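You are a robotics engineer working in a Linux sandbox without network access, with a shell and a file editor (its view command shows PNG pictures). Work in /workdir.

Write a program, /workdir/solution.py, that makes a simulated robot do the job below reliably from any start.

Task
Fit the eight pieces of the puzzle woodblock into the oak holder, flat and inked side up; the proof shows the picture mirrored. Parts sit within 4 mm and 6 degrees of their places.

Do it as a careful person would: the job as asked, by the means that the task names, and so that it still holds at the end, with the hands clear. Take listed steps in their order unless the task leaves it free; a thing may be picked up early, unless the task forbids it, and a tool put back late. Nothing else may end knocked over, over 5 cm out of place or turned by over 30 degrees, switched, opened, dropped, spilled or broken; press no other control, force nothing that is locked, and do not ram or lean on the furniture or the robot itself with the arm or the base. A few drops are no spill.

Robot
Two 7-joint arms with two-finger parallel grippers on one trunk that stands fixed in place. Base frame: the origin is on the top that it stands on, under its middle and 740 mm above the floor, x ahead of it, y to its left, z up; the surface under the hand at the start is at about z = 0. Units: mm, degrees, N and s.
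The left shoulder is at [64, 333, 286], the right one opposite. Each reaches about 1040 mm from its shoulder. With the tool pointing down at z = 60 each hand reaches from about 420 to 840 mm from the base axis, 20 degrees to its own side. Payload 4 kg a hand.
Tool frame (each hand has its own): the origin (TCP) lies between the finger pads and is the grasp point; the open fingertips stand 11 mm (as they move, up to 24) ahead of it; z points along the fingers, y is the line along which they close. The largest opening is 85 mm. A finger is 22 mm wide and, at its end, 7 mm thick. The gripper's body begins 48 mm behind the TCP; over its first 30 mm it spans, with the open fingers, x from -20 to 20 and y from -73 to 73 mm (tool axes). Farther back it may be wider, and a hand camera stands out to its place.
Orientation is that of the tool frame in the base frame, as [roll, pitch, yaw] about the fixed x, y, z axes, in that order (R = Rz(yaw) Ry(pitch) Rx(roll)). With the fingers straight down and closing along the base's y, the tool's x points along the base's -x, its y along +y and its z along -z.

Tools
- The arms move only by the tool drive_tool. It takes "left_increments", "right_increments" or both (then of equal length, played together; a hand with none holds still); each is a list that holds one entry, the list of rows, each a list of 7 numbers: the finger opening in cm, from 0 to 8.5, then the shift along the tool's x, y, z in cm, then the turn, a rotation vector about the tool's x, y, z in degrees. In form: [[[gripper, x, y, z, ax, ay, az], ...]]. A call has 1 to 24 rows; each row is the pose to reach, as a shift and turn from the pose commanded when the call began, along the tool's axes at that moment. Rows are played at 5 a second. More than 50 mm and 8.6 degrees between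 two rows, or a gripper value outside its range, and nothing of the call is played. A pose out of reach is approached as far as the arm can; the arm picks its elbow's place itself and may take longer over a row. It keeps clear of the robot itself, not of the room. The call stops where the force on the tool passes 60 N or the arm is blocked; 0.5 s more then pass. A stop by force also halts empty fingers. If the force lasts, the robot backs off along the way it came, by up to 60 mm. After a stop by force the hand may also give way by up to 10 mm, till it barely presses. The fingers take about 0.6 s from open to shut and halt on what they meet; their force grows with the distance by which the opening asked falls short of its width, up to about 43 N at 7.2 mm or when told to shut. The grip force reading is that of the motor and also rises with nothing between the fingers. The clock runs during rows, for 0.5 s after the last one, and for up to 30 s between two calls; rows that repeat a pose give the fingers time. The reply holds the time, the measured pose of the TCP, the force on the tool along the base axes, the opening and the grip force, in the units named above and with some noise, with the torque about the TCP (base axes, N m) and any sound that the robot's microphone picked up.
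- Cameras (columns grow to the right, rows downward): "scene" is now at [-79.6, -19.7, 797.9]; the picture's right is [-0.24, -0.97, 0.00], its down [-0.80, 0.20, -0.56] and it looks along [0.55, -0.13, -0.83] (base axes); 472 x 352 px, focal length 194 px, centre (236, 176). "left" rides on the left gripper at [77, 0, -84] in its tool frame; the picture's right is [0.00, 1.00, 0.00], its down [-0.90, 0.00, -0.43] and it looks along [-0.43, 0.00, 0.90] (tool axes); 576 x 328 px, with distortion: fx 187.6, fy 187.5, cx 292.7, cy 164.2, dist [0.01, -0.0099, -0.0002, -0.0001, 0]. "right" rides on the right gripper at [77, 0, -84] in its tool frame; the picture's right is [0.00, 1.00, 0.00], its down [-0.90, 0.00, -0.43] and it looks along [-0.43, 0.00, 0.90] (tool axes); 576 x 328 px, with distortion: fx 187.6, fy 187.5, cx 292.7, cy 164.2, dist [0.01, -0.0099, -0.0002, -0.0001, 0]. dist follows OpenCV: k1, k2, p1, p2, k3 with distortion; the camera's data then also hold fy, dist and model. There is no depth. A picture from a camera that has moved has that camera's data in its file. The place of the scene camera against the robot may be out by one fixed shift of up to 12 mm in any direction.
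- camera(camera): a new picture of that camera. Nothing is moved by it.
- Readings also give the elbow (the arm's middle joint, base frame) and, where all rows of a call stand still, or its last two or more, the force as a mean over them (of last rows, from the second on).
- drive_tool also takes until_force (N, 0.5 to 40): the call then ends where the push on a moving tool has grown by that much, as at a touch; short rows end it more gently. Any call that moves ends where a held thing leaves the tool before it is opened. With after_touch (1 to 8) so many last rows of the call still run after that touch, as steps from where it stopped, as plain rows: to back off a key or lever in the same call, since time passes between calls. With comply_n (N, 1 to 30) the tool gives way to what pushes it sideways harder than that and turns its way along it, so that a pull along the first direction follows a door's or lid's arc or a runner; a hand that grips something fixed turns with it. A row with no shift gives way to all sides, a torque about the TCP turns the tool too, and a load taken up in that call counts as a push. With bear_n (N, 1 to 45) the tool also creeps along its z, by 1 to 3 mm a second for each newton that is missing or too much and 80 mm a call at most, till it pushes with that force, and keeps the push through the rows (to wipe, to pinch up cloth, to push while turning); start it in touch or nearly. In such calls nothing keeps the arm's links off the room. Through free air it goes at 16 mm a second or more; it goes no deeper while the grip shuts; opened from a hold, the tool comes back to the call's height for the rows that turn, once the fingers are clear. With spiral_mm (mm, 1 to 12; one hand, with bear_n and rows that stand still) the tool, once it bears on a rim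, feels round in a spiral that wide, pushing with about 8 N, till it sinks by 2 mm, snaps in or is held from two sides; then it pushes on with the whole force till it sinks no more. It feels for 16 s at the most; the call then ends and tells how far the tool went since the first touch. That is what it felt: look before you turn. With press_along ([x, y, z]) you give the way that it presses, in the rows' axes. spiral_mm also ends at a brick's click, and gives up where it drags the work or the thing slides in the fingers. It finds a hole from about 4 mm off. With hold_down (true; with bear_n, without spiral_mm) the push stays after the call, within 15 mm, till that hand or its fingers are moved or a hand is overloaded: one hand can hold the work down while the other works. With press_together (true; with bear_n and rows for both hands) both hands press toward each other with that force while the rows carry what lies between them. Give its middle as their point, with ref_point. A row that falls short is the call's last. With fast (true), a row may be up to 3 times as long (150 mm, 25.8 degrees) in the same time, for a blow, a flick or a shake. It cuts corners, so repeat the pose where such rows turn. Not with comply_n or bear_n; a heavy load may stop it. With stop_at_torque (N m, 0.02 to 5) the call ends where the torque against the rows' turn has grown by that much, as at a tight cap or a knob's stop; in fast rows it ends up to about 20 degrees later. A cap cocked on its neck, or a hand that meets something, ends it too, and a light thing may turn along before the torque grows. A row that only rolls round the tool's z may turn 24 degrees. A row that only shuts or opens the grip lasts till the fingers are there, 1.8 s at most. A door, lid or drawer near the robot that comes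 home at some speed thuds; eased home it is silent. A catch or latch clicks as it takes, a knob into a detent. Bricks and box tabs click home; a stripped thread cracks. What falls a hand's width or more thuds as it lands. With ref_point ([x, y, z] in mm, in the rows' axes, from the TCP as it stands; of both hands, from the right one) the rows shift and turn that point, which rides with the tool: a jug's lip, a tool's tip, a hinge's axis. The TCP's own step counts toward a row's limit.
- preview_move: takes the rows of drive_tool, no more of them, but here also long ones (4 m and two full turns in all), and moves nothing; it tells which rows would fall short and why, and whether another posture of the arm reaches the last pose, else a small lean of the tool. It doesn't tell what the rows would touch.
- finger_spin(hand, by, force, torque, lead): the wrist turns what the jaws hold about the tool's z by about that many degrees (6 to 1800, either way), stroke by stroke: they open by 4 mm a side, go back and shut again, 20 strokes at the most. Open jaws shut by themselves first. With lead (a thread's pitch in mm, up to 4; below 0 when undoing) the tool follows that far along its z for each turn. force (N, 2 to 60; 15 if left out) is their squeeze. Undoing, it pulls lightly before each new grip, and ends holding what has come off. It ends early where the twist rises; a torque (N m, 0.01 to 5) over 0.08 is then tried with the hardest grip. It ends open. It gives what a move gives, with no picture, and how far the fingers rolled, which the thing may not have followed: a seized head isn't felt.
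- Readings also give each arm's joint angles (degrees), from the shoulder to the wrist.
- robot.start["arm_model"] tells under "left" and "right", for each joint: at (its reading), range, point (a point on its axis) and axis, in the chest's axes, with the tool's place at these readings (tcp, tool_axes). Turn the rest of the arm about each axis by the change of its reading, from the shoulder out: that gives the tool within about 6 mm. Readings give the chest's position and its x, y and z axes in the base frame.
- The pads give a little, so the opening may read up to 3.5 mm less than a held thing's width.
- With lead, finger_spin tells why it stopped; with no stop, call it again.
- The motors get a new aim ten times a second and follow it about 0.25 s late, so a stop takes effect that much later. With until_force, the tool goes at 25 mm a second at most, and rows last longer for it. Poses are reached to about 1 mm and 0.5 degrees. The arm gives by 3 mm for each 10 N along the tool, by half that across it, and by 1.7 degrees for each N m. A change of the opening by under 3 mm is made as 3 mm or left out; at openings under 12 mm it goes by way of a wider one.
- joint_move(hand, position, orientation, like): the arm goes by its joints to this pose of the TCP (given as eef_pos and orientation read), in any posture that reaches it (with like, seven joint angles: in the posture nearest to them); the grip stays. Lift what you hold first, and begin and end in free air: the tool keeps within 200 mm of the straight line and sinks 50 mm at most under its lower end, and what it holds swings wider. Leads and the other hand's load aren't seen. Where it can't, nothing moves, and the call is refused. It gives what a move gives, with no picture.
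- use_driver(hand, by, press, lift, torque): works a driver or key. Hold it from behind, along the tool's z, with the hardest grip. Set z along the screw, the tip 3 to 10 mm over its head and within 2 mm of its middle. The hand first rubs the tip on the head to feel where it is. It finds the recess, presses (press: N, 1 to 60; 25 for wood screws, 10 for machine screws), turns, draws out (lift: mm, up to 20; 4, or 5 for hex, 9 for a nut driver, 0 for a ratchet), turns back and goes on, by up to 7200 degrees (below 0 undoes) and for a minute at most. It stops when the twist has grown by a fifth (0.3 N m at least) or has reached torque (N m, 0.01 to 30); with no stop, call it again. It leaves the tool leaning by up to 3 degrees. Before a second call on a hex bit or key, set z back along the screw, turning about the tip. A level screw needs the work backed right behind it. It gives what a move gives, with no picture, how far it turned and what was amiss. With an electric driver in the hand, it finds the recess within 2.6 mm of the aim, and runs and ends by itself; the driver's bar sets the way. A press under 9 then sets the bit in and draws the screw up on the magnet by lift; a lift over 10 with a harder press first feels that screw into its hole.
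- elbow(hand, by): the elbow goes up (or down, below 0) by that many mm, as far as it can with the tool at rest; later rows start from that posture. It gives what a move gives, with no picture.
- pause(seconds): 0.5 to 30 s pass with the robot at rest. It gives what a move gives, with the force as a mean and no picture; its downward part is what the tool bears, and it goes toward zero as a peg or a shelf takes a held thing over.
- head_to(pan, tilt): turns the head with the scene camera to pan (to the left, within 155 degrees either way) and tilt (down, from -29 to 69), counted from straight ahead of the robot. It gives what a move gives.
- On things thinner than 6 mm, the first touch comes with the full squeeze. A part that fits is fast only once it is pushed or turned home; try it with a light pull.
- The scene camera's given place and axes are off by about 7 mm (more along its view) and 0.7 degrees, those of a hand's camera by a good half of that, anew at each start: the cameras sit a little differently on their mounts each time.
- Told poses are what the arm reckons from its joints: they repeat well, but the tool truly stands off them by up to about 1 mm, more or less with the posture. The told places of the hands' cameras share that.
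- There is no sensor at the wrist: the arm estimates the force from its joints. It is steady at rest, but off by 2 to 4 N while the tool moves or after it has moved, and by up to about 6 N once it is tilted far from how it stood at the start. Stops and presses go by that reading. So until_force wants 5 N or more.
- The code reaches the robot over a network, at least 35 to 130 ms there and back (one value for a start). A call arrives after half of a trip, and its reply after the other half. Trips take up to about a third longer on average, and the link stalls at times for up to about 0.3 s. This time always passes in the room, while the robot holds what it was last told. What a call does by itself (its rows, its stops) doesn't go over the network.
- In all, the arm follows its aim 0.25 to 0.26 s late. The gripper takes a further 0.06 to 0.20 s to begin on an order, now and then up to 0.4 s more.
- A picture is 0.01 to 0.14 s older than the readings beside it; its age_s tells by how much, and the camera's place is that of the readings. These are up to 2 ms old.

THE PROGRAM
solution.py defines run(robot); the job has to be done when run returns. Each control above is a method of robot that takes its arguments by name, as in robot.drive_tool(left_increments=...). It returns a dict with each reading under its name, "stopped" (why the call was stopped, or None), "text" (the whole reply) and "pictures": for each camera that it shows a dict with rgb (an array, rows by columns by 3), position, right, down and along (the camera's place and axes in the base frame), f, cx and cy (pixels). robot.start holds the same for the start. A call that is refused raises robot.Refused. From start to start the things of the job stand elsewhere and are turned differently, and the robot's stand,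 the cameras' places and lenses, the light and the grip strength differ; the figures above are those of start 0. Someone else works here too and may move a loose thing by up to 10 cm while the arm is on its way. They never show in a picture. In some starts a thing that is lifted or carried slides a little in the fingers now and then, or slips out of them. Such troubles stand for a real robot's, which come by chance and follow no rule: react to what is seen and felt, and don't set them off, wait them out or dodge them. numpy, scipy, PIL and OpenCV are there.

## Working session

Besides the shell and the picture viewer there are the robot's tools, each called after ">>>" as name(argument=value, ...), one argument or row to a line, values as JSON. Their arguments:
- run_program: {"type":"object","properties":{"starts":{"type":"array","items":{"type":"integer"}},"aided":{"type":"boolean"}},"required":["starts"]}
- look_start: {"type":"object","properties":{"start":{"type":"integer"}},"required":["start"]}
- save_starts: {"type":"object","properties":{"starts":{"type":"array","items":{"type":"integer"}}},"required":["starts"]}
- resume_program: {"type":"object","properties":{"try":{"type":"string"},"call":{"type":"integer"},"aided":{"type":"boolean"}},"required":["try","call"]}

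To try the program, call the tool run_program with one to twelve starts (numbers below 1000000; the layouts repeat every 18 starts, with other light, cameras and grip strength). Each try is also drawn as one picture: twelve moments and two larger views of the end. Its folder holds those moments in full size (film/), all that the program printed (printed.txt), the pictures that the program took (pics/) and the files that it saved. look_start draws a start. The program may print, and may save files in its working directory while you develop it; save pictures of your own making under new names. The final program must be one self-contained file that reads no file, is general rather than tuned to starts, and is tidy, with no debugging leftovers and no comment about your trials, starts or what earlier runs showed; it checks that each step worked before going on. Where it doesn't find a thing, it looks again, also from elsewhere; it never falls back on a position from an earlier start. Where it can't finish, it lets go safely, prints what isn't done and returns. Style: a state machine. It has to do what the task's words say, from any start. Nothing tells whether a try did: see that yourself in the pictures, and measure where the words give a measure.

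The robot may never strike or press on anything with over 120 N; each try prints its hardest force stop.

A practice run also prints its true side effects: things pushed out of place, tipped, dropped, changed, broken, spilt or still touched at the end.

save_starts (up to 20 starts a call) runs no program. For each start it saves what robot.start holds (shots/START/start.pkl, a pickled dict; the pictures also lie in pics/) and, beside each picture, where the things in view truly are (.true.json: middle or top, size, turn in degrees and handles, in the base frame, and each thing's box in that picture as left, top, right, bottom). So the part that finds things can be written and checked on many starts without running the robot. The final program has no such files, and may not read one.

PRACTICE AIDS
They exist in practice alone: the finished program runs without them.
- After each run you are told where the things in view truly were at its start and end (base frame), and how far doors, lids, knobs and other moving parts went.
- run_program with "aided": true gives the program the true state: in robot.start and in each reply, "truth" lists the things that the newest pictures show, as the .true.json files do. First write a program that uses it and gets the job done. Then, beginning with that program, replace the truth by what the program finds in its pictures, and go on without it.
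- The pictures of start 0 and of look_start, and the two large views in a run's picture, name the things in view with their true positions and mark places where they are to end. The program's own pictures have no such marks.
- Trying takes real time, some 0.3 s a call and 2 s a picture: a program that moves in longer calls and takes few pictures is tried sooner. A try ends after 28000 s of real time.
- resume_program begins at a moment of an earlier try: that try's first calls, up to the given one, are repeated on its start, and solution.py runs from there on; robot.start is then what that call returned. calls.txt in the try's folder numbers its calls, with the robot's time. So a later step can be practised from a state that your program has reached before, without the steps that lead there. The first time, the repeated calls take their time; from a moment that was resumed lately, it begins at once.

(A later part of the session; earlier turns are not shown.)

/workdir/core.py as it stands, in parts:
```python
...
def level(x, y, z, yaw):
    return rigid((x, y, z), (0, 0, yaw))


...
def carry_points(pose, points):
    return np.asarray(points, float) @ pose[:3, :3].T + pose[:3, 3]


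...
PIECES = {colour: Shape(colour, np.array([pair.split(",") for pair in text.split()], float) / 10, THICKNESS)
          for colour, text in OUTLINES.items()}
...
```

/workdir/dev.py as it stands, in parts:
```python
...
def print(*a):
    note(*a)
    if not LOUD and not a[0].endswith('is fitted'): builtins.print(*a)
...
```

>>> run_program(
  starts=[93,94,95,96,97,98,99,100,101,102,103,104],
)

```text
start 93: the program ran to its end; ended at 437 s after 336 calls; force stops 0; side effects: none; picture: runs/036_start93/film.png
truly, at the start (base frame, mm): orange woodblock piece middle [377.0, 373.0, 18.0], turned -104.0 degrees; yellow woodblock piece middle [350.0, 212.0, 18.0], turned -143.0 degrees; pink woodblock piece middle [416.0, -191.0, 18.0], turned -82.0 degrees; green woodblock piece middle [278.0, 350.0, 18.0], turned -140.0 degrees; purple woodblock piece middle [479.0, -289.0, 18.0], turned 11.0 degrees; teal woodblock piece middle [459.0, 259.0, 18.0], turned -90.0 degrees; blue woodblock piece middle [213.0, -302.0, 16.0], turned -15.0 degrees; red woodblock piece middle [340.0, -372.0, 18.0], turned -10.0 degrees; oak block holder middle [340.0, 10.0, 16.0], turned -90.0 degrees; woodblock work board middle [360.0, 10.0, 5.0], turned -90.0 degrees; woodblock proof middle [600.0, -90.0, 120.0], turned -90.0 degrees
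truly, at the end (base frame, mm): orange woodblock piece middle [363.0, 5.0, 23.0], turned -90.0 degrees; yellow woodblock piece middle [382.0, 58.0, 23.0], turned -90.0 degrees; pink woodblock piece middle [378.0, -29.0, 23.0], turned -90.0 degrees; green woodblock piece middle [356.0, 53.0, 23.0], turned -90.0 degrees; purple woodblock piece middle [350.0, -37.0, 23.0], turned -90.0 degrees; teal woodblock piece middle [315.0, 10.0, 23.0], turned -90.0 degrees; blue woodblock piece middle [292.0, -22.0, 23.0], turned -89.0 degrees; red woodblock piece middle [295.0, 55.0, 23.0], turned -90.0 degrees; paint jar lid middle [688.0, 781.0, 160.0], turned 24.0 degrees; paint pail lid middle [778.0, 507.0, 171.0], turned 12.0 degrees; paint jar middle [688.0, 781.0, 125.0], turned 24.0 degrees
truly, parts that move: titanium white pail handle turns from -126 (shut) to 126 (open) degrees: 126 at the start, 126 to 126 on the way, 126 at the end
red is fitted
PICK blue: the piece has moved
blue is fitted
pink is fitted
yellow is fitted
orange is fitted
PICK green: stopped in row 6 (left hand): the held thing left the tool; the commanded pose is now the measured one
PICK green: stopped in row 6 (left hand): the held thing left the tool; the commanded pose is now the measured one
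green is fitted
purple is fitted
teal is fitted
All eight pieces lie in the holder.

start 94: the program ran to its end; ended at 386 s after 273 calls; force stops 0; side effects: none; picture: runs/036_start94/film.png
truly, at the start (base frame, mm): orange woodblock piece middle [333.0, 285.0, 18.0], turned 111.0 degrees; yellow woodblock piece middle [291.0, 420.0, 18.0], turned 28.0 degrees; pink woodblock piece middle [392.0, -70.0, 18.0], turned 93.0 degrees; green woodblock piece middle [412.0, 513.0, 15.0], turned 180.0 degrees; purple woodblock piece middle [488.0, -260.0, 20.0], turned 16.0 degrees; teal woodblock piece middle [459.0, 359.0, 18.0], turned -90.0 degrees; blue woodblock piece middle [470.0, -197.0, 18.0], turned 178.0 degrees; red woodblock piece middle [280.0, -272.0, 18.0], turned -159.0 degrees; oak block holder middle [340.0, 110.0, 16.0], turned -90.0 degrees; woodblock work board middle [360.0, 110.0, 5.0], turned -90.0 degrees; woodblock proof middle [600.0, 10.0, 120.0], turned -90.0 degrees
truly, at the end (base frame, mm): orange woodblock piece middle [363.0, 106.0, 23.0], turned -89.0 degrees; yellow woodblock piece middle [382.0, 158.0, 23.0], turned -90.0 degrees; pink woodblock piece middle [379.0, 71.0, 23.0], turned -90.0 degrees; green woodblock piece middle [356.0, 154.0, 23.0], turned -89.0 degrees; purple woodblock piece middle [350.0, 63.0, 23.0], turned -89.0 degrees; teal woodblock piece middle [315.0, 110.0, 23.0], turned -90.0 degrees; blue woodblock piece middle [292.0, 78.0, 23.0], turned -90.0 degrees; red woodblock piece middle [295.0, 155.0, 23.0], turned -90.0 degrees; paint pail lid middle [778.0, 607.0, 171.0], turned 12.0 degrees
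truly, parts that move: titanium white pail handle turns from -126 (shut) to 126 (open) degrees: 126 at the start, 126 to 126 on the way, 126 at the end
red is fitted
blue is fitted
pink is fitted
yellow is fitted
orange is fitted
green is fitted
purple is fitted
teal is fitted
All eight pieces lie in the holder.

start 95: the program ran to its end; ended at 540 s after 386 calls; force stops 0; side effects: none; picture: runs/036_start95/film.png
truly, at the start (base frame, mm): orange woodblock piece middle [166.0, 304.0, 18.0], turned -19.0 degrees; yellow woodblock piece middle [266.0, 299.0, 18.0], turned -124.0 degrees; pink woodblock piece middle [310.0, -63.0, 18.0], turned 152.0 degrees; green woodblock piece middle [195.0, 502.0, 18.0], turned -44.0 degrees; purple woodblock piece middle [395.0, -232.0, 18.0], turned -77.0 degrees; teal woodblock piece middle [331.0, 508.0, 17.0], turned 112.0 degrees; blue woodblock piece middle [145.0, -88.0, 18.0], turned 101.0 degrees; red woodblock piece middle [205.0, -222.0, 18.0], turned 7.0 degrees; woodblock proof middle [500.0, 10.0, 120.0], turned -90.0 degrees; woodblock work board middle [260.0, 110.0, 5.0], turned -90.0 degrees; oak block holder middle [240.0, 110.0, 16.0], turned -90.0 degrees
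truly, at the end (base frame, mm): orange woodblock piece middle [263.0, 106.0, 23.0], turned -89.0 degrees; yellow woodblock piece middle [282.0, 158.0, 23.0], turned -90.0 degrees; pink woodblock piece middle [279.0, 71.0, 23.0], turned -90.0 degrees; green woodblock piece middle [257.0, 154.0, 23.0], turned -89.0 degrees; purple woodblock piece middle [250.0, 64.0, 23.0], turned -90.0 degrees; teal woodblock piece middle [215.0, 111.0, 23.0], turned -90.0 degrees; blue woodblock piece middle [192.0, 78.0, 23.0], turned -90.0 degrees; red woodblock piece middle [195.0, 155.0, 23.0], turned -90.0 degrees; paint pail lid middle [678.0, 607.0, 171.0], turned 12.0 degrees; titanium white pail handle middle [689.0, 557.0, 105.0], turned to 126.0 degrees (shut -126.0, open 126.0); paint pail middle [678.0, 607.0, 88.0], turned 12.0 degrees; paint jar lid middle [588.0, 881.0, 160.0], turned 24.0 degrees; paint jar middle [588.0, 881.0, 125.0], turned 24.0 degrees
truly, parts that move: titanium white pail handle turns from -126 (shut) to 126 (open) degrees: 126 at the start, 126 to 126 on the way, 126 at the end
red is fitted
blue is fitted
CARRY pink: stopped in row 17 (right hand): the held thing left the tool; the commanded pose is now the measured one
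pink is fitted
CARRY yellow: stopped in row 3 (right hand): the held thing left the tool; the commanded pose is now the measured one
yellow is fitted
PICK orange: the right arm fell short
RECOVER orange: the right arm fell short
PICK orange: the right arm fell short
orange is fitted
green is fitted
PICK purple: stopped in row 6 (right hand): the held thing left the tool; the commanded pose is now the measured one
purple is fitted
purple is fitted
purple is fitted
teal is fitted
All eight pieces lie in the holder.

start 96: the program ran to its end; ended at 501 s after 355 calls; force stops 0; side effects: none; picture: runs/036_start96/film.png
truly, at the start (base frame, mm): orange woodblock piece middle [240.0, 311.0, 18.0], turned 91.0 degrees; yellow woodblock piece middle [328.0, 302.0, 18.0], turned -169.0 degrees; pink woodblock piece middle [410.0, -119.0, 18.0], turned 97.0 degrees; green woodblock piece middle [353.0, 463.0, 14.0], turned 20.0 degrees; purple woodblock piece middle [456.0, -272.0, 16.0], turned -159.0 degrees; teal woodblock piece middle [352.0, 216.0, 18.0], turned 172.0 degrees; blue woodblock piece middle [202.0, -228.0, 18.0], turned 106.0 degrees; red woodblock piece middle [283.0, -290.0, 18.0], turned 80.0 degrees; woodblock proof middle [550.0, -40.0, 120.0], turned -90.0 degrees; woodblock work board middle [310.0, 60.0, 5.0], turned -90.0 degrees; oak block holder middle [290.0, 60.0, 16.0], turned -90.0 degrees
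truly, at the end (base frame, mm): orange woodblock piece middle [313.0, 56.0, 23.0], turned -88.0 degrees; yellow woodblock piece middle [332.0, 108.0, 23.0], turned -90.0 degrees; pink woodblock piece middle [329.0, 21.0, 23.0], turned -90.0 degrees; green woodblock piece middle [307.0, 104.0, 23.0], turned -89.0 degrees; purple woodblock piece middle [300.0, 13.0, 23.0], turned -89.0 degrees; teal woodblock piece middle [266.0, 60.0, 23.0], turned -91.0 degrees; blue woodblock piece middle [242.0, 28.0, 23.0], turned -90.0 degrees; red woodblock piece middle [245.0, 105.0, 23.0], turned -90.0 degrees; paint pail lid middle [728.0, 557.0, 171.0], turned 12.0 degrees; paint jar lid middle [638.0, 831.0, 160.0], turned 24.0 degrees; titanium white pail handle middle [739.0, 507.0, 105.0], turned to 126.0 degrees (shut -126.0, open 126.0); paint jar middle [638.0, 831.0, 125.0], turned 24.0 degrees; paint pail middle [728.0, 557.0, 88.0], turned 12.0 degrees
truly, parts that move: titanium white pail handle turns from -126 (shut) to 126 (open) degrees: 126 at the start, 126 to 126 on the way, 126 at the end
red is fitted
CARRY blue: stopped in row 13 (left hand): the held thing left the tool; the commanded pose is now the measured one
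PICK blue: stopped in row 5 (left hand): the held thing left the tool; the commanded pose is now the measured one
blue is fitted
pink is fitted
yellow is fitted
orange is fitted
green is fitted
purple is fitted
purple is fitted
purple is fitted
blue is fitted
teal is fitted
All eight pieces lie in the holder.

start 97: the program ran to its end; ended at 390 s after 290 calls; force stops 0; side effects: none; picture: runs/036_start97/film.png
truly, at the start (base frame, mm): orange woodblock piece middle [377.0, 587.0, 18.0], turned 8.0 degrees; yellow woodblock piece middle [296.0, 397.0, 18.0], turned -67.0 degrees; pink woodblock piece middle [351.0, -20.0, 18.0], turned -178.0 degrees; green woodblock piece middle [283.0, 510.0, 18.0], turned -112.0 degrees; purple woodblock piece middle [473.0, -163.0, 18.0], turned 72.0 degrees; teal woodblock piece middle [433.0, 406.0, 18.0], turned 41.0 degrees; blue woodblock piece middle [217.0, -37.0, 17.0], turned 46.0 degrees; red woodblock piece middle [342.0, -103.0, 18.0], turned 171.0 degrees; woodblock proof middle [600.0, 110.0, 120.0], turned -90.0 degrees; oak block holder middle [340.0, 210.0, 16.0], turned -90.0 degrees; woodblock work board middle [360.0, 210.0, 5.0], turned -90.0 degrees; paint pail lid middle [778.0, 707.0, 171.0], turned 12.0 degrees; titanium white pail handle middle [789.0, 657.0, 105.0], turned to 126.0 degrees (shut -126.0, open 126.0)
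truly, at the end (base frame, mm): orange woodblock piece middle [363.0, 206.0, 23.0], turned -89.0 degrees; yellow woodblock piece middle [382.0, 258.0, 23.0], turned -90.0 degrees; pink woodblock piece middle [379.0, 171.0, 23.0], turned -90.0 degrees; green woodblock piece middle [357.0, 253.0, 23.0], turned -89.0 degrees; purple woodblock piece middle [350.0, 163.0, 23.0], turned -89.0 degrees; teal woodblock piece middle [315.0, 210.0, 23.0], turned -90.0 degrees; blue woodblock piece middle [292.0, 178.0, 23.0], turned -90.0 degrees; red woodblock piece middle [295.0, 255.0, 23.0], turned -90.0 degrees
truly, parts that move: titanium white pail handle turns from -126 (shut) to 126 (open) degrees: 126 at the start, 126 to 126 on the way, 126 at the end
red is fitted
blue is fitted
pink is fitted
yellow is fitted
orange is fitted
green is fitted
purple is fitted
purple is fitted
purple is fitted
teal is fitted
All eight pieces lie in the holder.

start 98: the program ran to its end; ended at 379 s after 291 calls; force stops 0; side effects: none; picture: runs/036_start98/film.png
truly, at the start (base frame, mm): orange woodblock piece middle [142.0, -40.0, 14.0], turned 131.0 degrees; yellow woodblock piece middle [311.0, -162.0, 18.0], turned -43.0 degrees; pink woodblock piece middle [641.0, -407.0, 18.0], turned -37.0 degrees; green woodblock piece middle [229.0, -81.0, 18.0], turned -40.0 degrees; purple woodblock piece middle [752.0, -531.0, 18.0], turned -131.0 degrees; teal woodblock piece middle [332.0, -4.0, 18.0], turned 163.0 degrees; blue woodblock piece middle [505.0, -516.0, 18.0], turned 168.0 degrees; red woodblock piece middle [662.0, -625.0, 18.0], turned -102.0 degrees; woodblock proof middle [700.0, -205.0, 120.0], turned -45.0 degrees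; woodblock work board middle [460.0, -304.0, 5.0], turned -45.0 degrees; oak block holder middle [445.0, -318.0, 16.0], turned -45.0 degrees; steel ruler middle [675.0, 191.0, 3.0], turned 134.0 degrees; painted card cut-out middle [578.0, 249.0, 6.0], turned 149.0 degrees; painted card cut-out middle [580.0, 261.0, 5.0], turned 146.0 degrees; titanium white pail handle middle [447.0, 315.0, 105.0], turned to 126.0 degrees (shut -126.0, open 126.0); painted card cut-out middle [574.0, 260.0, 4.0], turned 138.0 degrees
truly, at the end (base frame, mm): orange woodblock piece middle [464.0, -304.0, 23.0], turned -44.0 degrees; yellow woodblock piece middle [441.0, -254.0, 23.0], turned -45.0 degrees; pink woodblock piece middle [501.0, -319.0, 23.0], turned -45.0 degrees; green woodblock piece middle [426.0, -276.0, 23.0], turned -45.0 degrees; purple woodblock piece middle [486.0, -344.0, 23.0], turned -45.0 degrees; teal woodblock piece middle [428.0, -335.0, 23.0], turned -45.0 degrees; blue woodblock piece middle [435.0, -375.0, 23.0], turned -45.0 degrees; red woodblock piece middle [382.0, -318.0, 23.0], turned -45.0 degrees; paint jar lid middle [250.0, 530.0, 160.0], turned 69.0 degrees; paint jar middle [250.0, 530.0, 125.0], turned 69.0 degrees; paint pail lid middle [404.0, 343.0, 171.0], turned 57.0 degrees; paint jar lid middle [251.0, 530.0, 77.0], turned 60.0 degrees; paint jar lid middle [146.0, 473.0, 160.0], turned 69.0 degrees; paint jar middle [251.0, 530.0, 42.0], turned 60.0 degrees; paint jar middle [146.0, 473.0, 125.0], turned 69.0 degrees; titanium white pail handle middle [447.0, 315.0, 105.0], turned to 126.0 degrees (shut -126.0, open 126.0)
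truly, parts that move: titanium white pail handle turns from -126 (shut) to 126 (open) degrees: 126 at the start, 126 to 126 on the way, 126 at the end
red is fitted
blue is fitted
pink is fitted
yellow is fitted
orange is fitted
PICK green: stopped in row 5 (right hand): the held thing left the tool; the commanded pose is now the measured one
green is fitted
purple is fitted
CARRY teal: stopped in row 5 (right hand): the held thing left the tool; the commanded pose is now the measured one
teal is fitted
All eight pieces lie in the holder.

start 99: the program ran to its end; ended at 396 s after 303 calls; force stops 0; side effects: none; picture: runs/036_start99/film.png
truly, at the start (base frame, mm): orange woodblock piece middle [425.0, 611.0, 15.0], turned -50.0 degrees; yellow woodblock piece middle [366.0, 399.0, 18.0], turned -124.0 degrees; pink woodblock piece middle [375.0, 32.0, 18.0], turned -39.0 degrees; green woodblock piece middle [315.0, 529.0, 18.0], turned -92.0 degrees; purple woodblock piece middle [480.0, -115.0, 18.0], turned 158.0 degrees; teal woodblock piece middle [461.0, 384.0, 18.0], turned 94.0 degrees; blue woodblock piece middle [228.0, -73.0, 18.0], turned -15.0 degrees; red woodblock piece middle [368.0, -98.0, 18.0], turned -164.0 degrees; woodblock proof middle [600.0, 110.0, 120.0], turned -90.0 degrees; oak block holder middle [340.0, 210.0, 16.0], turned -90.0 degrees; woodblock work board middle [360.0, 210.0, 5.0], turned -90.0 degrees
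truly, at the end (base frame, mm): orange woodblock piece middle [363.0, 206.0, 23.0], turned -89.0 degrees; yellow woodblock piece middle [382.0, 258.0, 23.0], turned -90.0 degrees; pink woodblock piece middle [379.0, 171.0, 23.0], turned -90.0 degrees; green woodblock piece middle [357.0, 253.0, 23.0], turned -90.0 degrees; purple woodblock piece middle [350.0, 163.0, 23.0], turned -90.0 degrees; teal woodblock piece middle [316.0, 210.0, 23.0], turned -90.0 degrees; blue woodblock piece middle [292.0, 178.0, 23.0], turned -90.0 degrees; red woodblock piece middle [295.0, 255.0, 23.0], turned -90.0 degrees
truly, parts that move: titanium white pail handle turns from -126 (shut) to 126 (open) degrees: 126 at the start, 126 to 126 on the way, 126 at the end
CARRY red: stopped in row 4 (right hand): the held thing left the tool; the commanded pose is now the measured one
red is fitted
blue is fitted
pink is fitted
yellow is fitted
orange is fitted
green is fitted
CARRY purple: stopped in row 8 (left hand): the held thing left the tool; the commanded pose is now the measured one
purple is fitted
CARRY teal: stopped in row 16 (left hand): the held thing left the tool; the commanded pose is now the measured one
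teal is fitted
All eight pieces lie in the holder.

start 100: the program ran to its end; ended at 505 s after 362 calls; force stops 0; side effects: none; picture: runs/036_start100/film.png
truly, at the start (base frame, mm): orange woodblock piece middle [416.0, 102.0, 18.0], turned 169.0 degrees; yellow woodblock piece middle [250.0, 252.0, 18.0], turned -146.0 degrees; pink woodblock piece middle [394.0, -142.0, 18.0], turned 81.0 degrees; green woodblock piece middle [226.0, 389.0, 18.0], turned -37.0 degrees; purple woodblock piece middle [278.0, -316.0, 18.0], turned -35.0 degrees; teal woodblock piece middle [352.0, 448.0, 18.0], turned 92.0 degrees; blue woodblock piece middle [181.0, -180.0, 18.0], turned 157.0 degrees; red woodblock piece middle [463.0, -280.0, 15.0], turned -16.0 degrees; woodblock proof middle [550.0, -40.0, 120.0], turned -90.0 degrees; woodblock work board middle [310.0, 60.0, 5.0], turned -90.0 degrees; oak block holder middle [290.0, 60.0, 16.0], turned -90.0 degrees
truly, at the end (base frame, mm): orange woodblock piece middle [313.0, 57.0, 23.0], turned -89.0 degrees; yellow woodblock piece middle [332.0, 108.0, 23.0], turned -90.0 degrees; pink woodblock piece middle [329.0, 21.0, 23.0], turned -90.0 degrees; green woodblock piece middle [305.0, 104.0, 23.0], turned -88.0 degrees; purple woodblock piece middle [300.0, 13.0, 23.0], turned -90.0 degrees; teal woodblock piece middle [265.0, 60.0, 23.0], turned -90.0 degrees; blue woodblock piece middle [242.0, 28.0, 23.0], turned -89.0 degrees; red woodblock piece middle [245.0, 105.0, 23.0], turned -90.0 degrees; paint pail lid middle [728.0, 557.0, 171.0], turned 12.0 degrees; paint jar lid middle [638.0, 831.0, 160.0], turned 24.0 degrees; titanium white pail handle middle [738.0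, 507.0, 105.0], turned to 126.0 degrees (shut -126.0, open 126.0); paint jar middle [638.0, 831.0, 125.0], turned 24.0 degrees; paint pail middle [728.0, 557.0, 88.0], turned 12.0 degrees
truly, parts that move: titanium white pail handle turns from -126 (shut) to 126 (open) degrees: 126 at the start, 126 to 126 on the way, 126 at the end
red is fitted
blue is fitted
pink is fitted
CARRY yellow: stopped in row 9 (right hand): the held thing left the tool; the commanded pose is now the measured one
yellow is fitted
CARRY orange: stopped in row 19 (right hand): the held thing left the tool; the commanded pose is now the measured one
orange is fitted
green is fitted
purple is fitted
teal is fitted
All eight pieces lie in the holder.

start 101: the program ran to its end; ended at 376 s after 273 calls; force stops 0; side effects: none; picture: runs/036_start101/film.png
truly, at the start (base frame, mm): orange woodblock piece middle [251.0, -13.0, 18.0], turned -169.0 degrees; yellow woodblock piece middle [289.0, -214.0, 18.0], turned 134.0 degrees; pink woodblock piece middle [641.0, -407.0, 18.0], turned -37.0 degrees; green woodblock piece middle [149.0, -91.0, 18.0], turned 161.0 degrees; purple woodblock piece middle [798.0, -498.0, 18.0], turned 43.0 degrees; teal woodblock piece middle [404.0, -99.0, 18.0], turned 49.0 degrees; blue woodblock piece middle [585.0, -628.0, 17.0], turned 15.0 degrees; red woodblock piece middle [502.0, -504.0, 18.0], turned -8.0 degrees; woodblock proof middle [700.0, -205.0, 120.0], turned -45.0 degrees; oak block holder middle [445.0, -318.0, 16.0], turned -45.0 degrees; woodblock work board middle [460.0, -304.0, 5.0], turned -45.0 degrees; steel ruler middle [675.0, 191.0, 3.0], turned 134.0 degrees; titanium white pail handle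 middle [447.0, 315.0, 105.0], turned to 126.0 degrees (shut -126.0, open 126.0); paint pail lid middle [404.0, 343.0, 171.0], turned 57.0 degrees; painted card cut-out middle [578.0, 249.0, 6.0], turned 149.0 degrees
truly, at the end (base frame, mm): orange woodblock piece middle [465.0, -305.0, 23.0], turned -44.0 degrees; yellow woodblock piece middle [441.0, -255.0, 23.0], turned -45.0 degrees; pink woodblock piece middle [501.0, -319.0, 23.0], turned -45.0 degrees; green woodblock piece middle [427.0, -276.0, 23.0], turned -45.0 degrees; purple woodblock piece middle [486.0, -344.0, 23.0], turned -45.0 degrees; teal woodblock piece middle [428.0, -336.0, 23.0], turned -45.0 degrees; blue woodblock piece middle [434.0, -375.0, 23.0], turned -44.0 degrees; red woodblock piece middle [382.0, -318.0, 23.0], turned -45.0 degrees; paint jar lid middle [250.0, 530.0, 160.0], turned 69.0 degrees; paint jar middle [250.0, 530.0, 125.0], turned 69.0 degrees; paint pail lid middle [404.0, 343.0, 171.0], turned 57.0 degrees; paint jar lid middle [251.0, 530.0, 77.0], turned 60.0 degrees; paint jar middle [349.0, 592.0, 42.0], turned 60.0 degrees; paint jar lid middle [146.0, 473.0, 160.0], turned 69.0 degrees; paint jar middle [251.0, 530.0, 42.0], turned 60.0 degrees; paint jar middle [146.0, 473.0, 125.0], turned 69.0 degrees
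truly, parts that move: titanium white pail handle turns from -126 (shut) to 126 (open) degrees: 126 at the start, 126 to 126 on the way, 126 at the end
red is fitted
blue is fitted
PICK pink: stopped in row 5 (right hand): the held thing left the tool; the commanded pose is now the measured one
pink is fitted
yellow is fitted
orange is fitted
green is fitted
purple is fitted
teal is fitted
All eight pieces lie in the holder.

start 102: the program ran to its end; ended at 756 s after 479 calls; force stops 0; side effects: none; picture: runs/036_start102/film.png
truly, at the start (base frame, mm): orange woodblock piece middle [352.0, 571.0, 18.0], turned -97.0 degrees; yellow woodblock piece middle [250.0, 422.0, 18.0], turned 155.0 degrees; pink woodblock piece middle [338.0, -5.0, 18.0], turned -127.0 degrees; green woodblock piece middle [180.0, 557.0, 18.0], turned 49.0 degrees; purple woodblock piece middle [242.0, -84.0, 18.0], turned 73.0 degrees; teal woodblock piece middle [371.0, 410.0, 18.0], turned 80.0 degrees; blue woodblock piece middle [156.0, 46.0, 18.0], turned -14.0 degrees; red woodblock piece middle [161.0, -94.0, 18.0], turned -68.0 degrees; woodblock proof middle [500.0, 110.0, 120.0], turned -90.0 degrees; paint pail lid middle [678.0, 707.0, 171.0], turned 12.0 degrees; titanium white pail handle middle [688.0, 657.0, 105.0], turned to 126.0 degrees (shut -126.0, open 126.0); paint pail middle [678.0, 707.0, 88.0], turned 12.0 degrees; oak block holder middle [240.0, 210.0, 16.0], turned -90.0 degrees; woodblock work board middle [260.0, 210.0, 5.0], turned -90.0 degrees; painted card cut-out middle [735.0, 518.0, 6.0], turned 104.0 degrees
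truly, at the end (base frame, mm): orange woodblock piece middle [263.0, 205.0, 23.0], turned -90.0 degrees; yellow woodblock piece middle [280.0, 257.0, 23.0], turned -89.0 degrees; pink woodblock piece middle [279.0, 171.0, 23.0], turned -90.0 degrees; green woodblock piece middle [255.0, 253.0, 23.0], turned -89.0 degrees; purple woodblock piece middle [250.0, 163.0, 23.0], turned -89.0 degrees; teal woodblock piece middle [216.0, 210.0, 23.0], turned -89.0 degrees; blue woodblock piece middle [192.0, 178.0, 23.0], turned -90.0 degrees; red woodblock piece middle [195.0, 255.0, 23.0], turned -90.0 degrees; paint pail lid middle [678.0, 707.0, 171.0], turned 12.0 degrees; titanium white pail handle middle [688.0, 657.0, 105.0], turned to 126.0 degrees (shut -126.0, open 126.0); paint pail middle [678.0, 707.0, 88.0], turned 12.0 degrees
truly, parts that move: titanium white pail handle turns from -126 (shut) to 126 (open) degrees: 126 at the start, 126 to 126 on the way, 126 at the end
PICK red: stopped in row 6 (right hand): the held thing left the tool; the commanded pose is now the measured one
red is fitted
PICK blue: stopped in row 6 (right hand): the held thing left the tool; the commanded pose is now the measured one
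blue is fitted
pink is fitted
PICK yellow: stopped in row 5 (left hand): the held thing left the tool; the commanded pose is now the measured one
SET_ASIDE yellow: stopped in row 7 (left hand): the held thing left the tool; the commanded pose is now the measured one
yellow is fitted
orange is fitted
CARRY green: stopped in row 6 (left hand): the held thing left the tool; the commanded pose is now the measured one
green is fitted
purple is fitted
SET_ASIDE teal: stopped in row 22 (left hand): the held thing left the tool; the commanded pose is now the measured one
teal is fitted
All eight pieces lie in the holder.

start 103: the program ran to its end; ended at 425 s after 304 calls; force stops 0; side effects: none; picture: runs/036_start103/film.png
truly, at the start (base frame, mm): orange woodblock piece middle [296.0, 518.0, 14.0], turned 116.0 degrees; yellow woodblock piece middle [241.0, 333.0, 18.0], turned -118.0 degrees; pink woodblock piece middle [181.0, -107.0, 18.0], turned 0.0 degrees; purple woodblock piece middle [234.0, -262.0, 18.0], turned 163.0 degrees; teal woodblock piece middle [359.0, 359.0, 18.0], turned -90.0 degrees; blue woodblock piece middle [136.0, -45.0, 18.0], turned -7.0 degrees; red woodblock piece middle [382.0, -238.0, 18.0], turned 178.0 degrees; woodblock proof middle [500.0, 10.0, 120.0], turned -90.0 degrees; woodblock work board middle [260.0, 110.0, 5.0], turned -90.0 degrees; oak block holder middle [240.0, 110.0, 16.0], turned -90.0 degrees; paint pail lid middle [678.0, 607.0, 171.0], turned 12.0 degrees; titanium white pail handle middle [688.0, 557.0, 105.0], turned to 126.0 degrees (shut -126.0, open 126.0); painted card cut-out middle [735.0, 418.0, 6.0], turned 104.0 degrees; steel ruler middle [762.0, 308.0, 3.0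], turned 89.0 degrees; painted card cut-out middle [745.0, 424.0, 5.0], turned 101.0 degrees
truly, at the end (base frame, mm): orange woodblock piece middle [262.0, 106.0, 23.0], turned -89.0 degrees; yellow woodblock piece middle [281.0, 158.0, 23.0], turned -89.0 degrees; pink woodblock piece middle [278.0, 71.0, 23.0], turned -90.0 degrees; green woodblock piece middle [255.0, 153.0, 23.0], turned -89.0 degrees; purple woodblock piece middle [250.0, 63.0, 23.0], turned -90.0 degrees; teal woodblock piece middle [216.0, 110.0, 23.0], turned -90.0 degrees; blue woodblock piece middle [192.0, 78.0, 23.0], turned -90.0 degrees; red woodblock piece middle [195.0, 155.0, 23.0], turned -90.0 degrees; paint pail lid middle [678.0, 607.0, 171.0], turned 12.0 degrees; titanium white pail handle middle [688.0, 557.0, 105.0], turned to 126.0 degrees (shut -126.0, open 126.0); paint pail middle [678.0, 607.0, 88.0], turned 12.0 degrees; paint jar lid middle [588.0, 881.0, 160.0], turned 24.0 degrees; paint jar middle [588.0, 881.0, 125.0], turned 24.0 degrees
truly, parts that move: titanium white pail handle turns from -126 (shut) to 126 (open) degrees: 126 at the start, 126 to 126 on the way, 126 at the end
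red is fitted
blue is fitted
pink is fitted
yellow is fitted
orange is fitted
green is fitted
purple is fitted
teal is fitted
All eight pieces lie in the holder.

start 104: the program ran to its end; ended at 481 s after 348 calls; force stops 0; side effects: none; picture: runs/036_start104/film.png
truly, at the start (base frame, mm): yellow woodblock piece middle [316.0, 299.0, 18.0], turned -124.0 degrees; pink woodblock piece middle [388.0, -91.0, 18.0], turned -86.0 degrees; green woodblock piece middle [233.0, 410.0, 18.0], turned -112.0 degrees; purple woodblock piece middle [356.0, -265.0, 18.0], turned -87.0 degrees; teal woodblock piece middle [349.0, 486.0, 18.0], turned -84.0 degrees; blue woodblock piece middle [185.0, -178.0, 18.0], turned 104.0 degrees; red woodblock piece middle [461.0, -262.0, 15.0], turned 71.0 degrees; woodblock proof middle [550.0, 10.0, 120.0], turned -90.0 degrees; woodblock work board middle [310.0, 110.0, 5.0], turned -90.0 degrees; oak block holder middle [290.0, 110.0, 16.0], turned -90.0 degrees; titanium white pail handle middle [739.0, 557.0, 105.0], turned to 126.0 degrees (shut -126.0, open 126.0); steel ruler middle [812.0, 308.0, 3.0], turned 89.0 degrees; painted card cut-out middle [785.0, 418.0, 6.0], turned 104.0 degrees; paint pail lid middle [728.0, 607.0, 171.0], turned 12.0 degrees; painted card cut-out middle [795.0, 424.0, 5.0], turned 101.0 degrees; painted card cut-out middle [790.0, 428.0, 4.0], turned 93.0 degrees
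truly, at the end (base frame, mm): orange woodblock piece middle [313.0, 105.0, 23.0], turned -90.0 degrees; yellow woodblock piece middle [332.0, 158.0, 23.0], turned -90.0 degrees; pink woodblock piece middle [329.0, 71.0, 23.0], turned -90.0 degrees; green woodblock piece middle [306.0, 154.0, 23.0], turned -89.0 degrees; purple woodblock piece middle [300.0, 64.0, 23.0], turned -89.0 degrees; teal woodblock piece middle [265.0, 111.0, 23.0], turned -90.0 degrees; blue woodblock piece middle [242.0, 78.0, 23.0], turned -90.0 degrees; red woodblock piece middle [245.0, 155.0, 23.0], turned -90.0 degrees; paint pail lid middle [728.0, 607.0, 171.0], turned 12.0 degrees; titanium white pail handle middle [739.0, 557.0, 105.0], turned to 126.0 degrees (shut -126.0, open 126.0); paint jar lid middle [638.0, 881.0, 160.0], turned 24.0 degrees; paint pail middle [728.0, 607.0, 88.0], turned 12.0 degrees
truly, parts that move: titanium white pail handle turns from -126 (shut) to 126 (open) degrees: 126 at the start, 126 to 126 on the way, 126 at the end
red is fitted
blue is fitted
pink is fitted
yellow is fitted
orange is fitted
green is fitted
purple is fitted
purple is fitted
red is fitted
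blue is fitted
blue is fitted
red is fitted
teal is fitted
All eight pieces lie in the holder.
```

```bash
cd /workdir && grep -c "left the tool" runs/036_start*/printed.txt; echo total $(cat runs/036_start*/printed.txt | grep -c "left the tool"); cat runs/036_start*/printed.txt | grep -v -E "is fitted|left the tool" | sort | uniq -c; cmp solution.py runs/036_start104/solution.py && echo "solution.py is the tested file"; python - <<'E'
import core, numpy as np
from core import *
# design places of the middles of the outlines' boxes, for a holder at (240,210) turned -90, against start 102's true end
end=dict(orange=(263,205),yellow=(280,257),pink=(279,171),green=(255,253),purple=(250,163),teal=(216,210),blue=(192,178),red=(195,255))
for c,s in PIECES.items():
    o=s.outline+s.home; m=(o.min(0)+o.max(0))/2
    p=carry_points(level(240,210,0,-90),[*m,0])[:2]; print(c,p.round(1),'off %.1f'%np.linalg.norm(p-end[c]))
E
```

```text
runs/036_start100/printed.txt:2
runs/036_start101/printed.txt:1
runs/036_start102/printed.txt:6
runs/036_start103/printed.txt:0
runs/036_start104/printed.txt:0
runs/036_start93/printed.txt:2
runs/036_start94/printed.txt:0
runs/036_start95/printed.txt:3
runs/036_start96/printed.txt:2
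runs/036_start97/printed.txt:0
runs/036_start98/printed.txt:2
runs/036_start99/printed.txt:3
total 21
     12 All eight pieces lie in the holder.
      1 PICK blue: the piece has moved
      2 PICK orange: the right arm fell short
      1 RECOVER orange: the right arm fell short
solution.py is the tested file
red [195.4 254.9] off 0.4
blue [191.8 177.8] off 0.2
yellow [281.2 258. ] off 1.6
pink [278.3 171. ] off 0.7
orange [262.4 205.9] off 1.1
green [254.6 253.1] off 0.4
purple [249.4 163.2] off 0.6
teal [215.4 210. ] off 0.6
```

View /workdir/runs/036_start102/film.png

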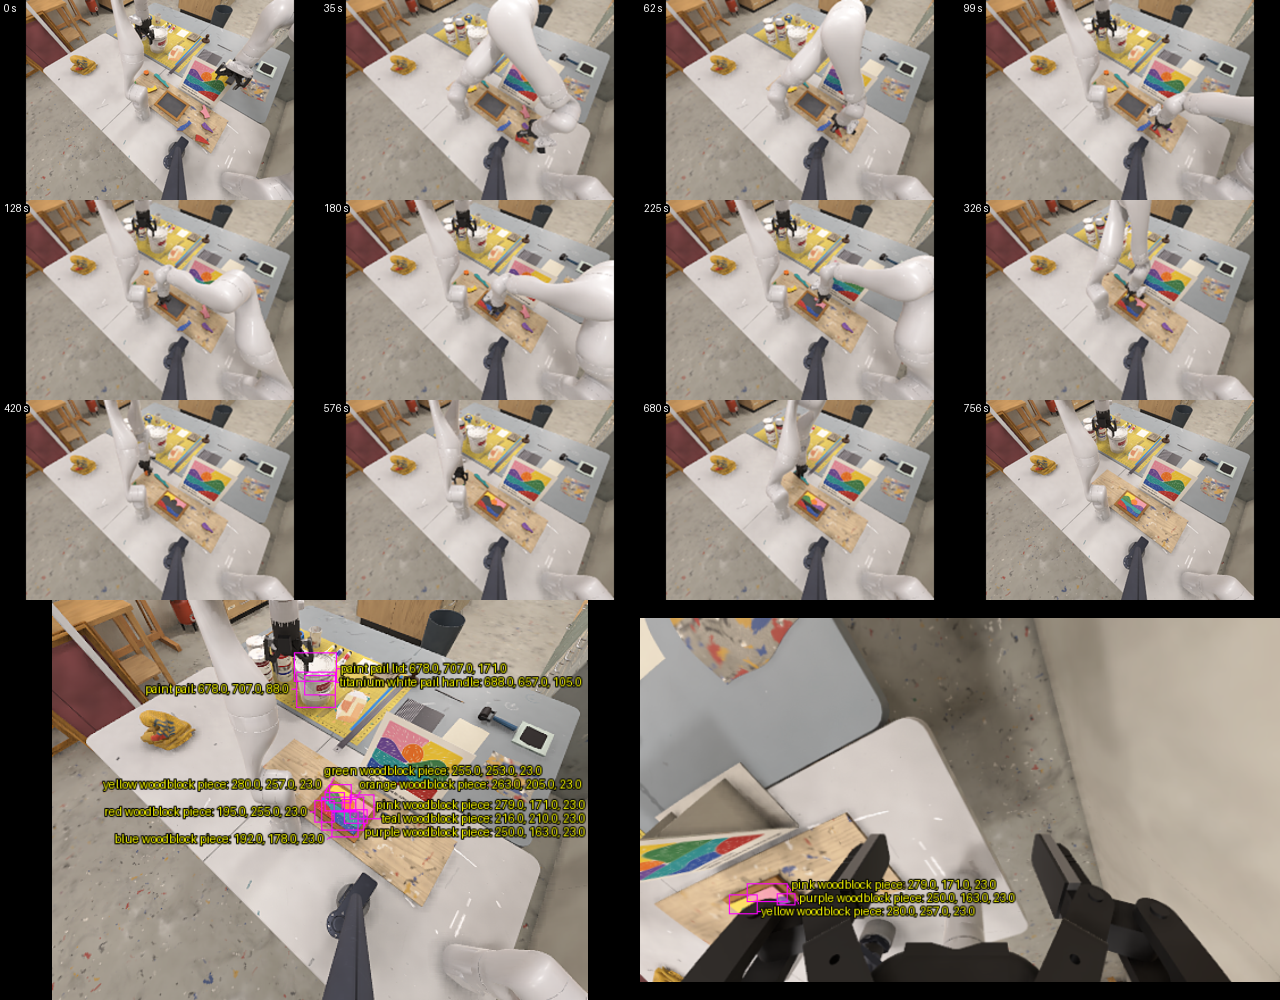

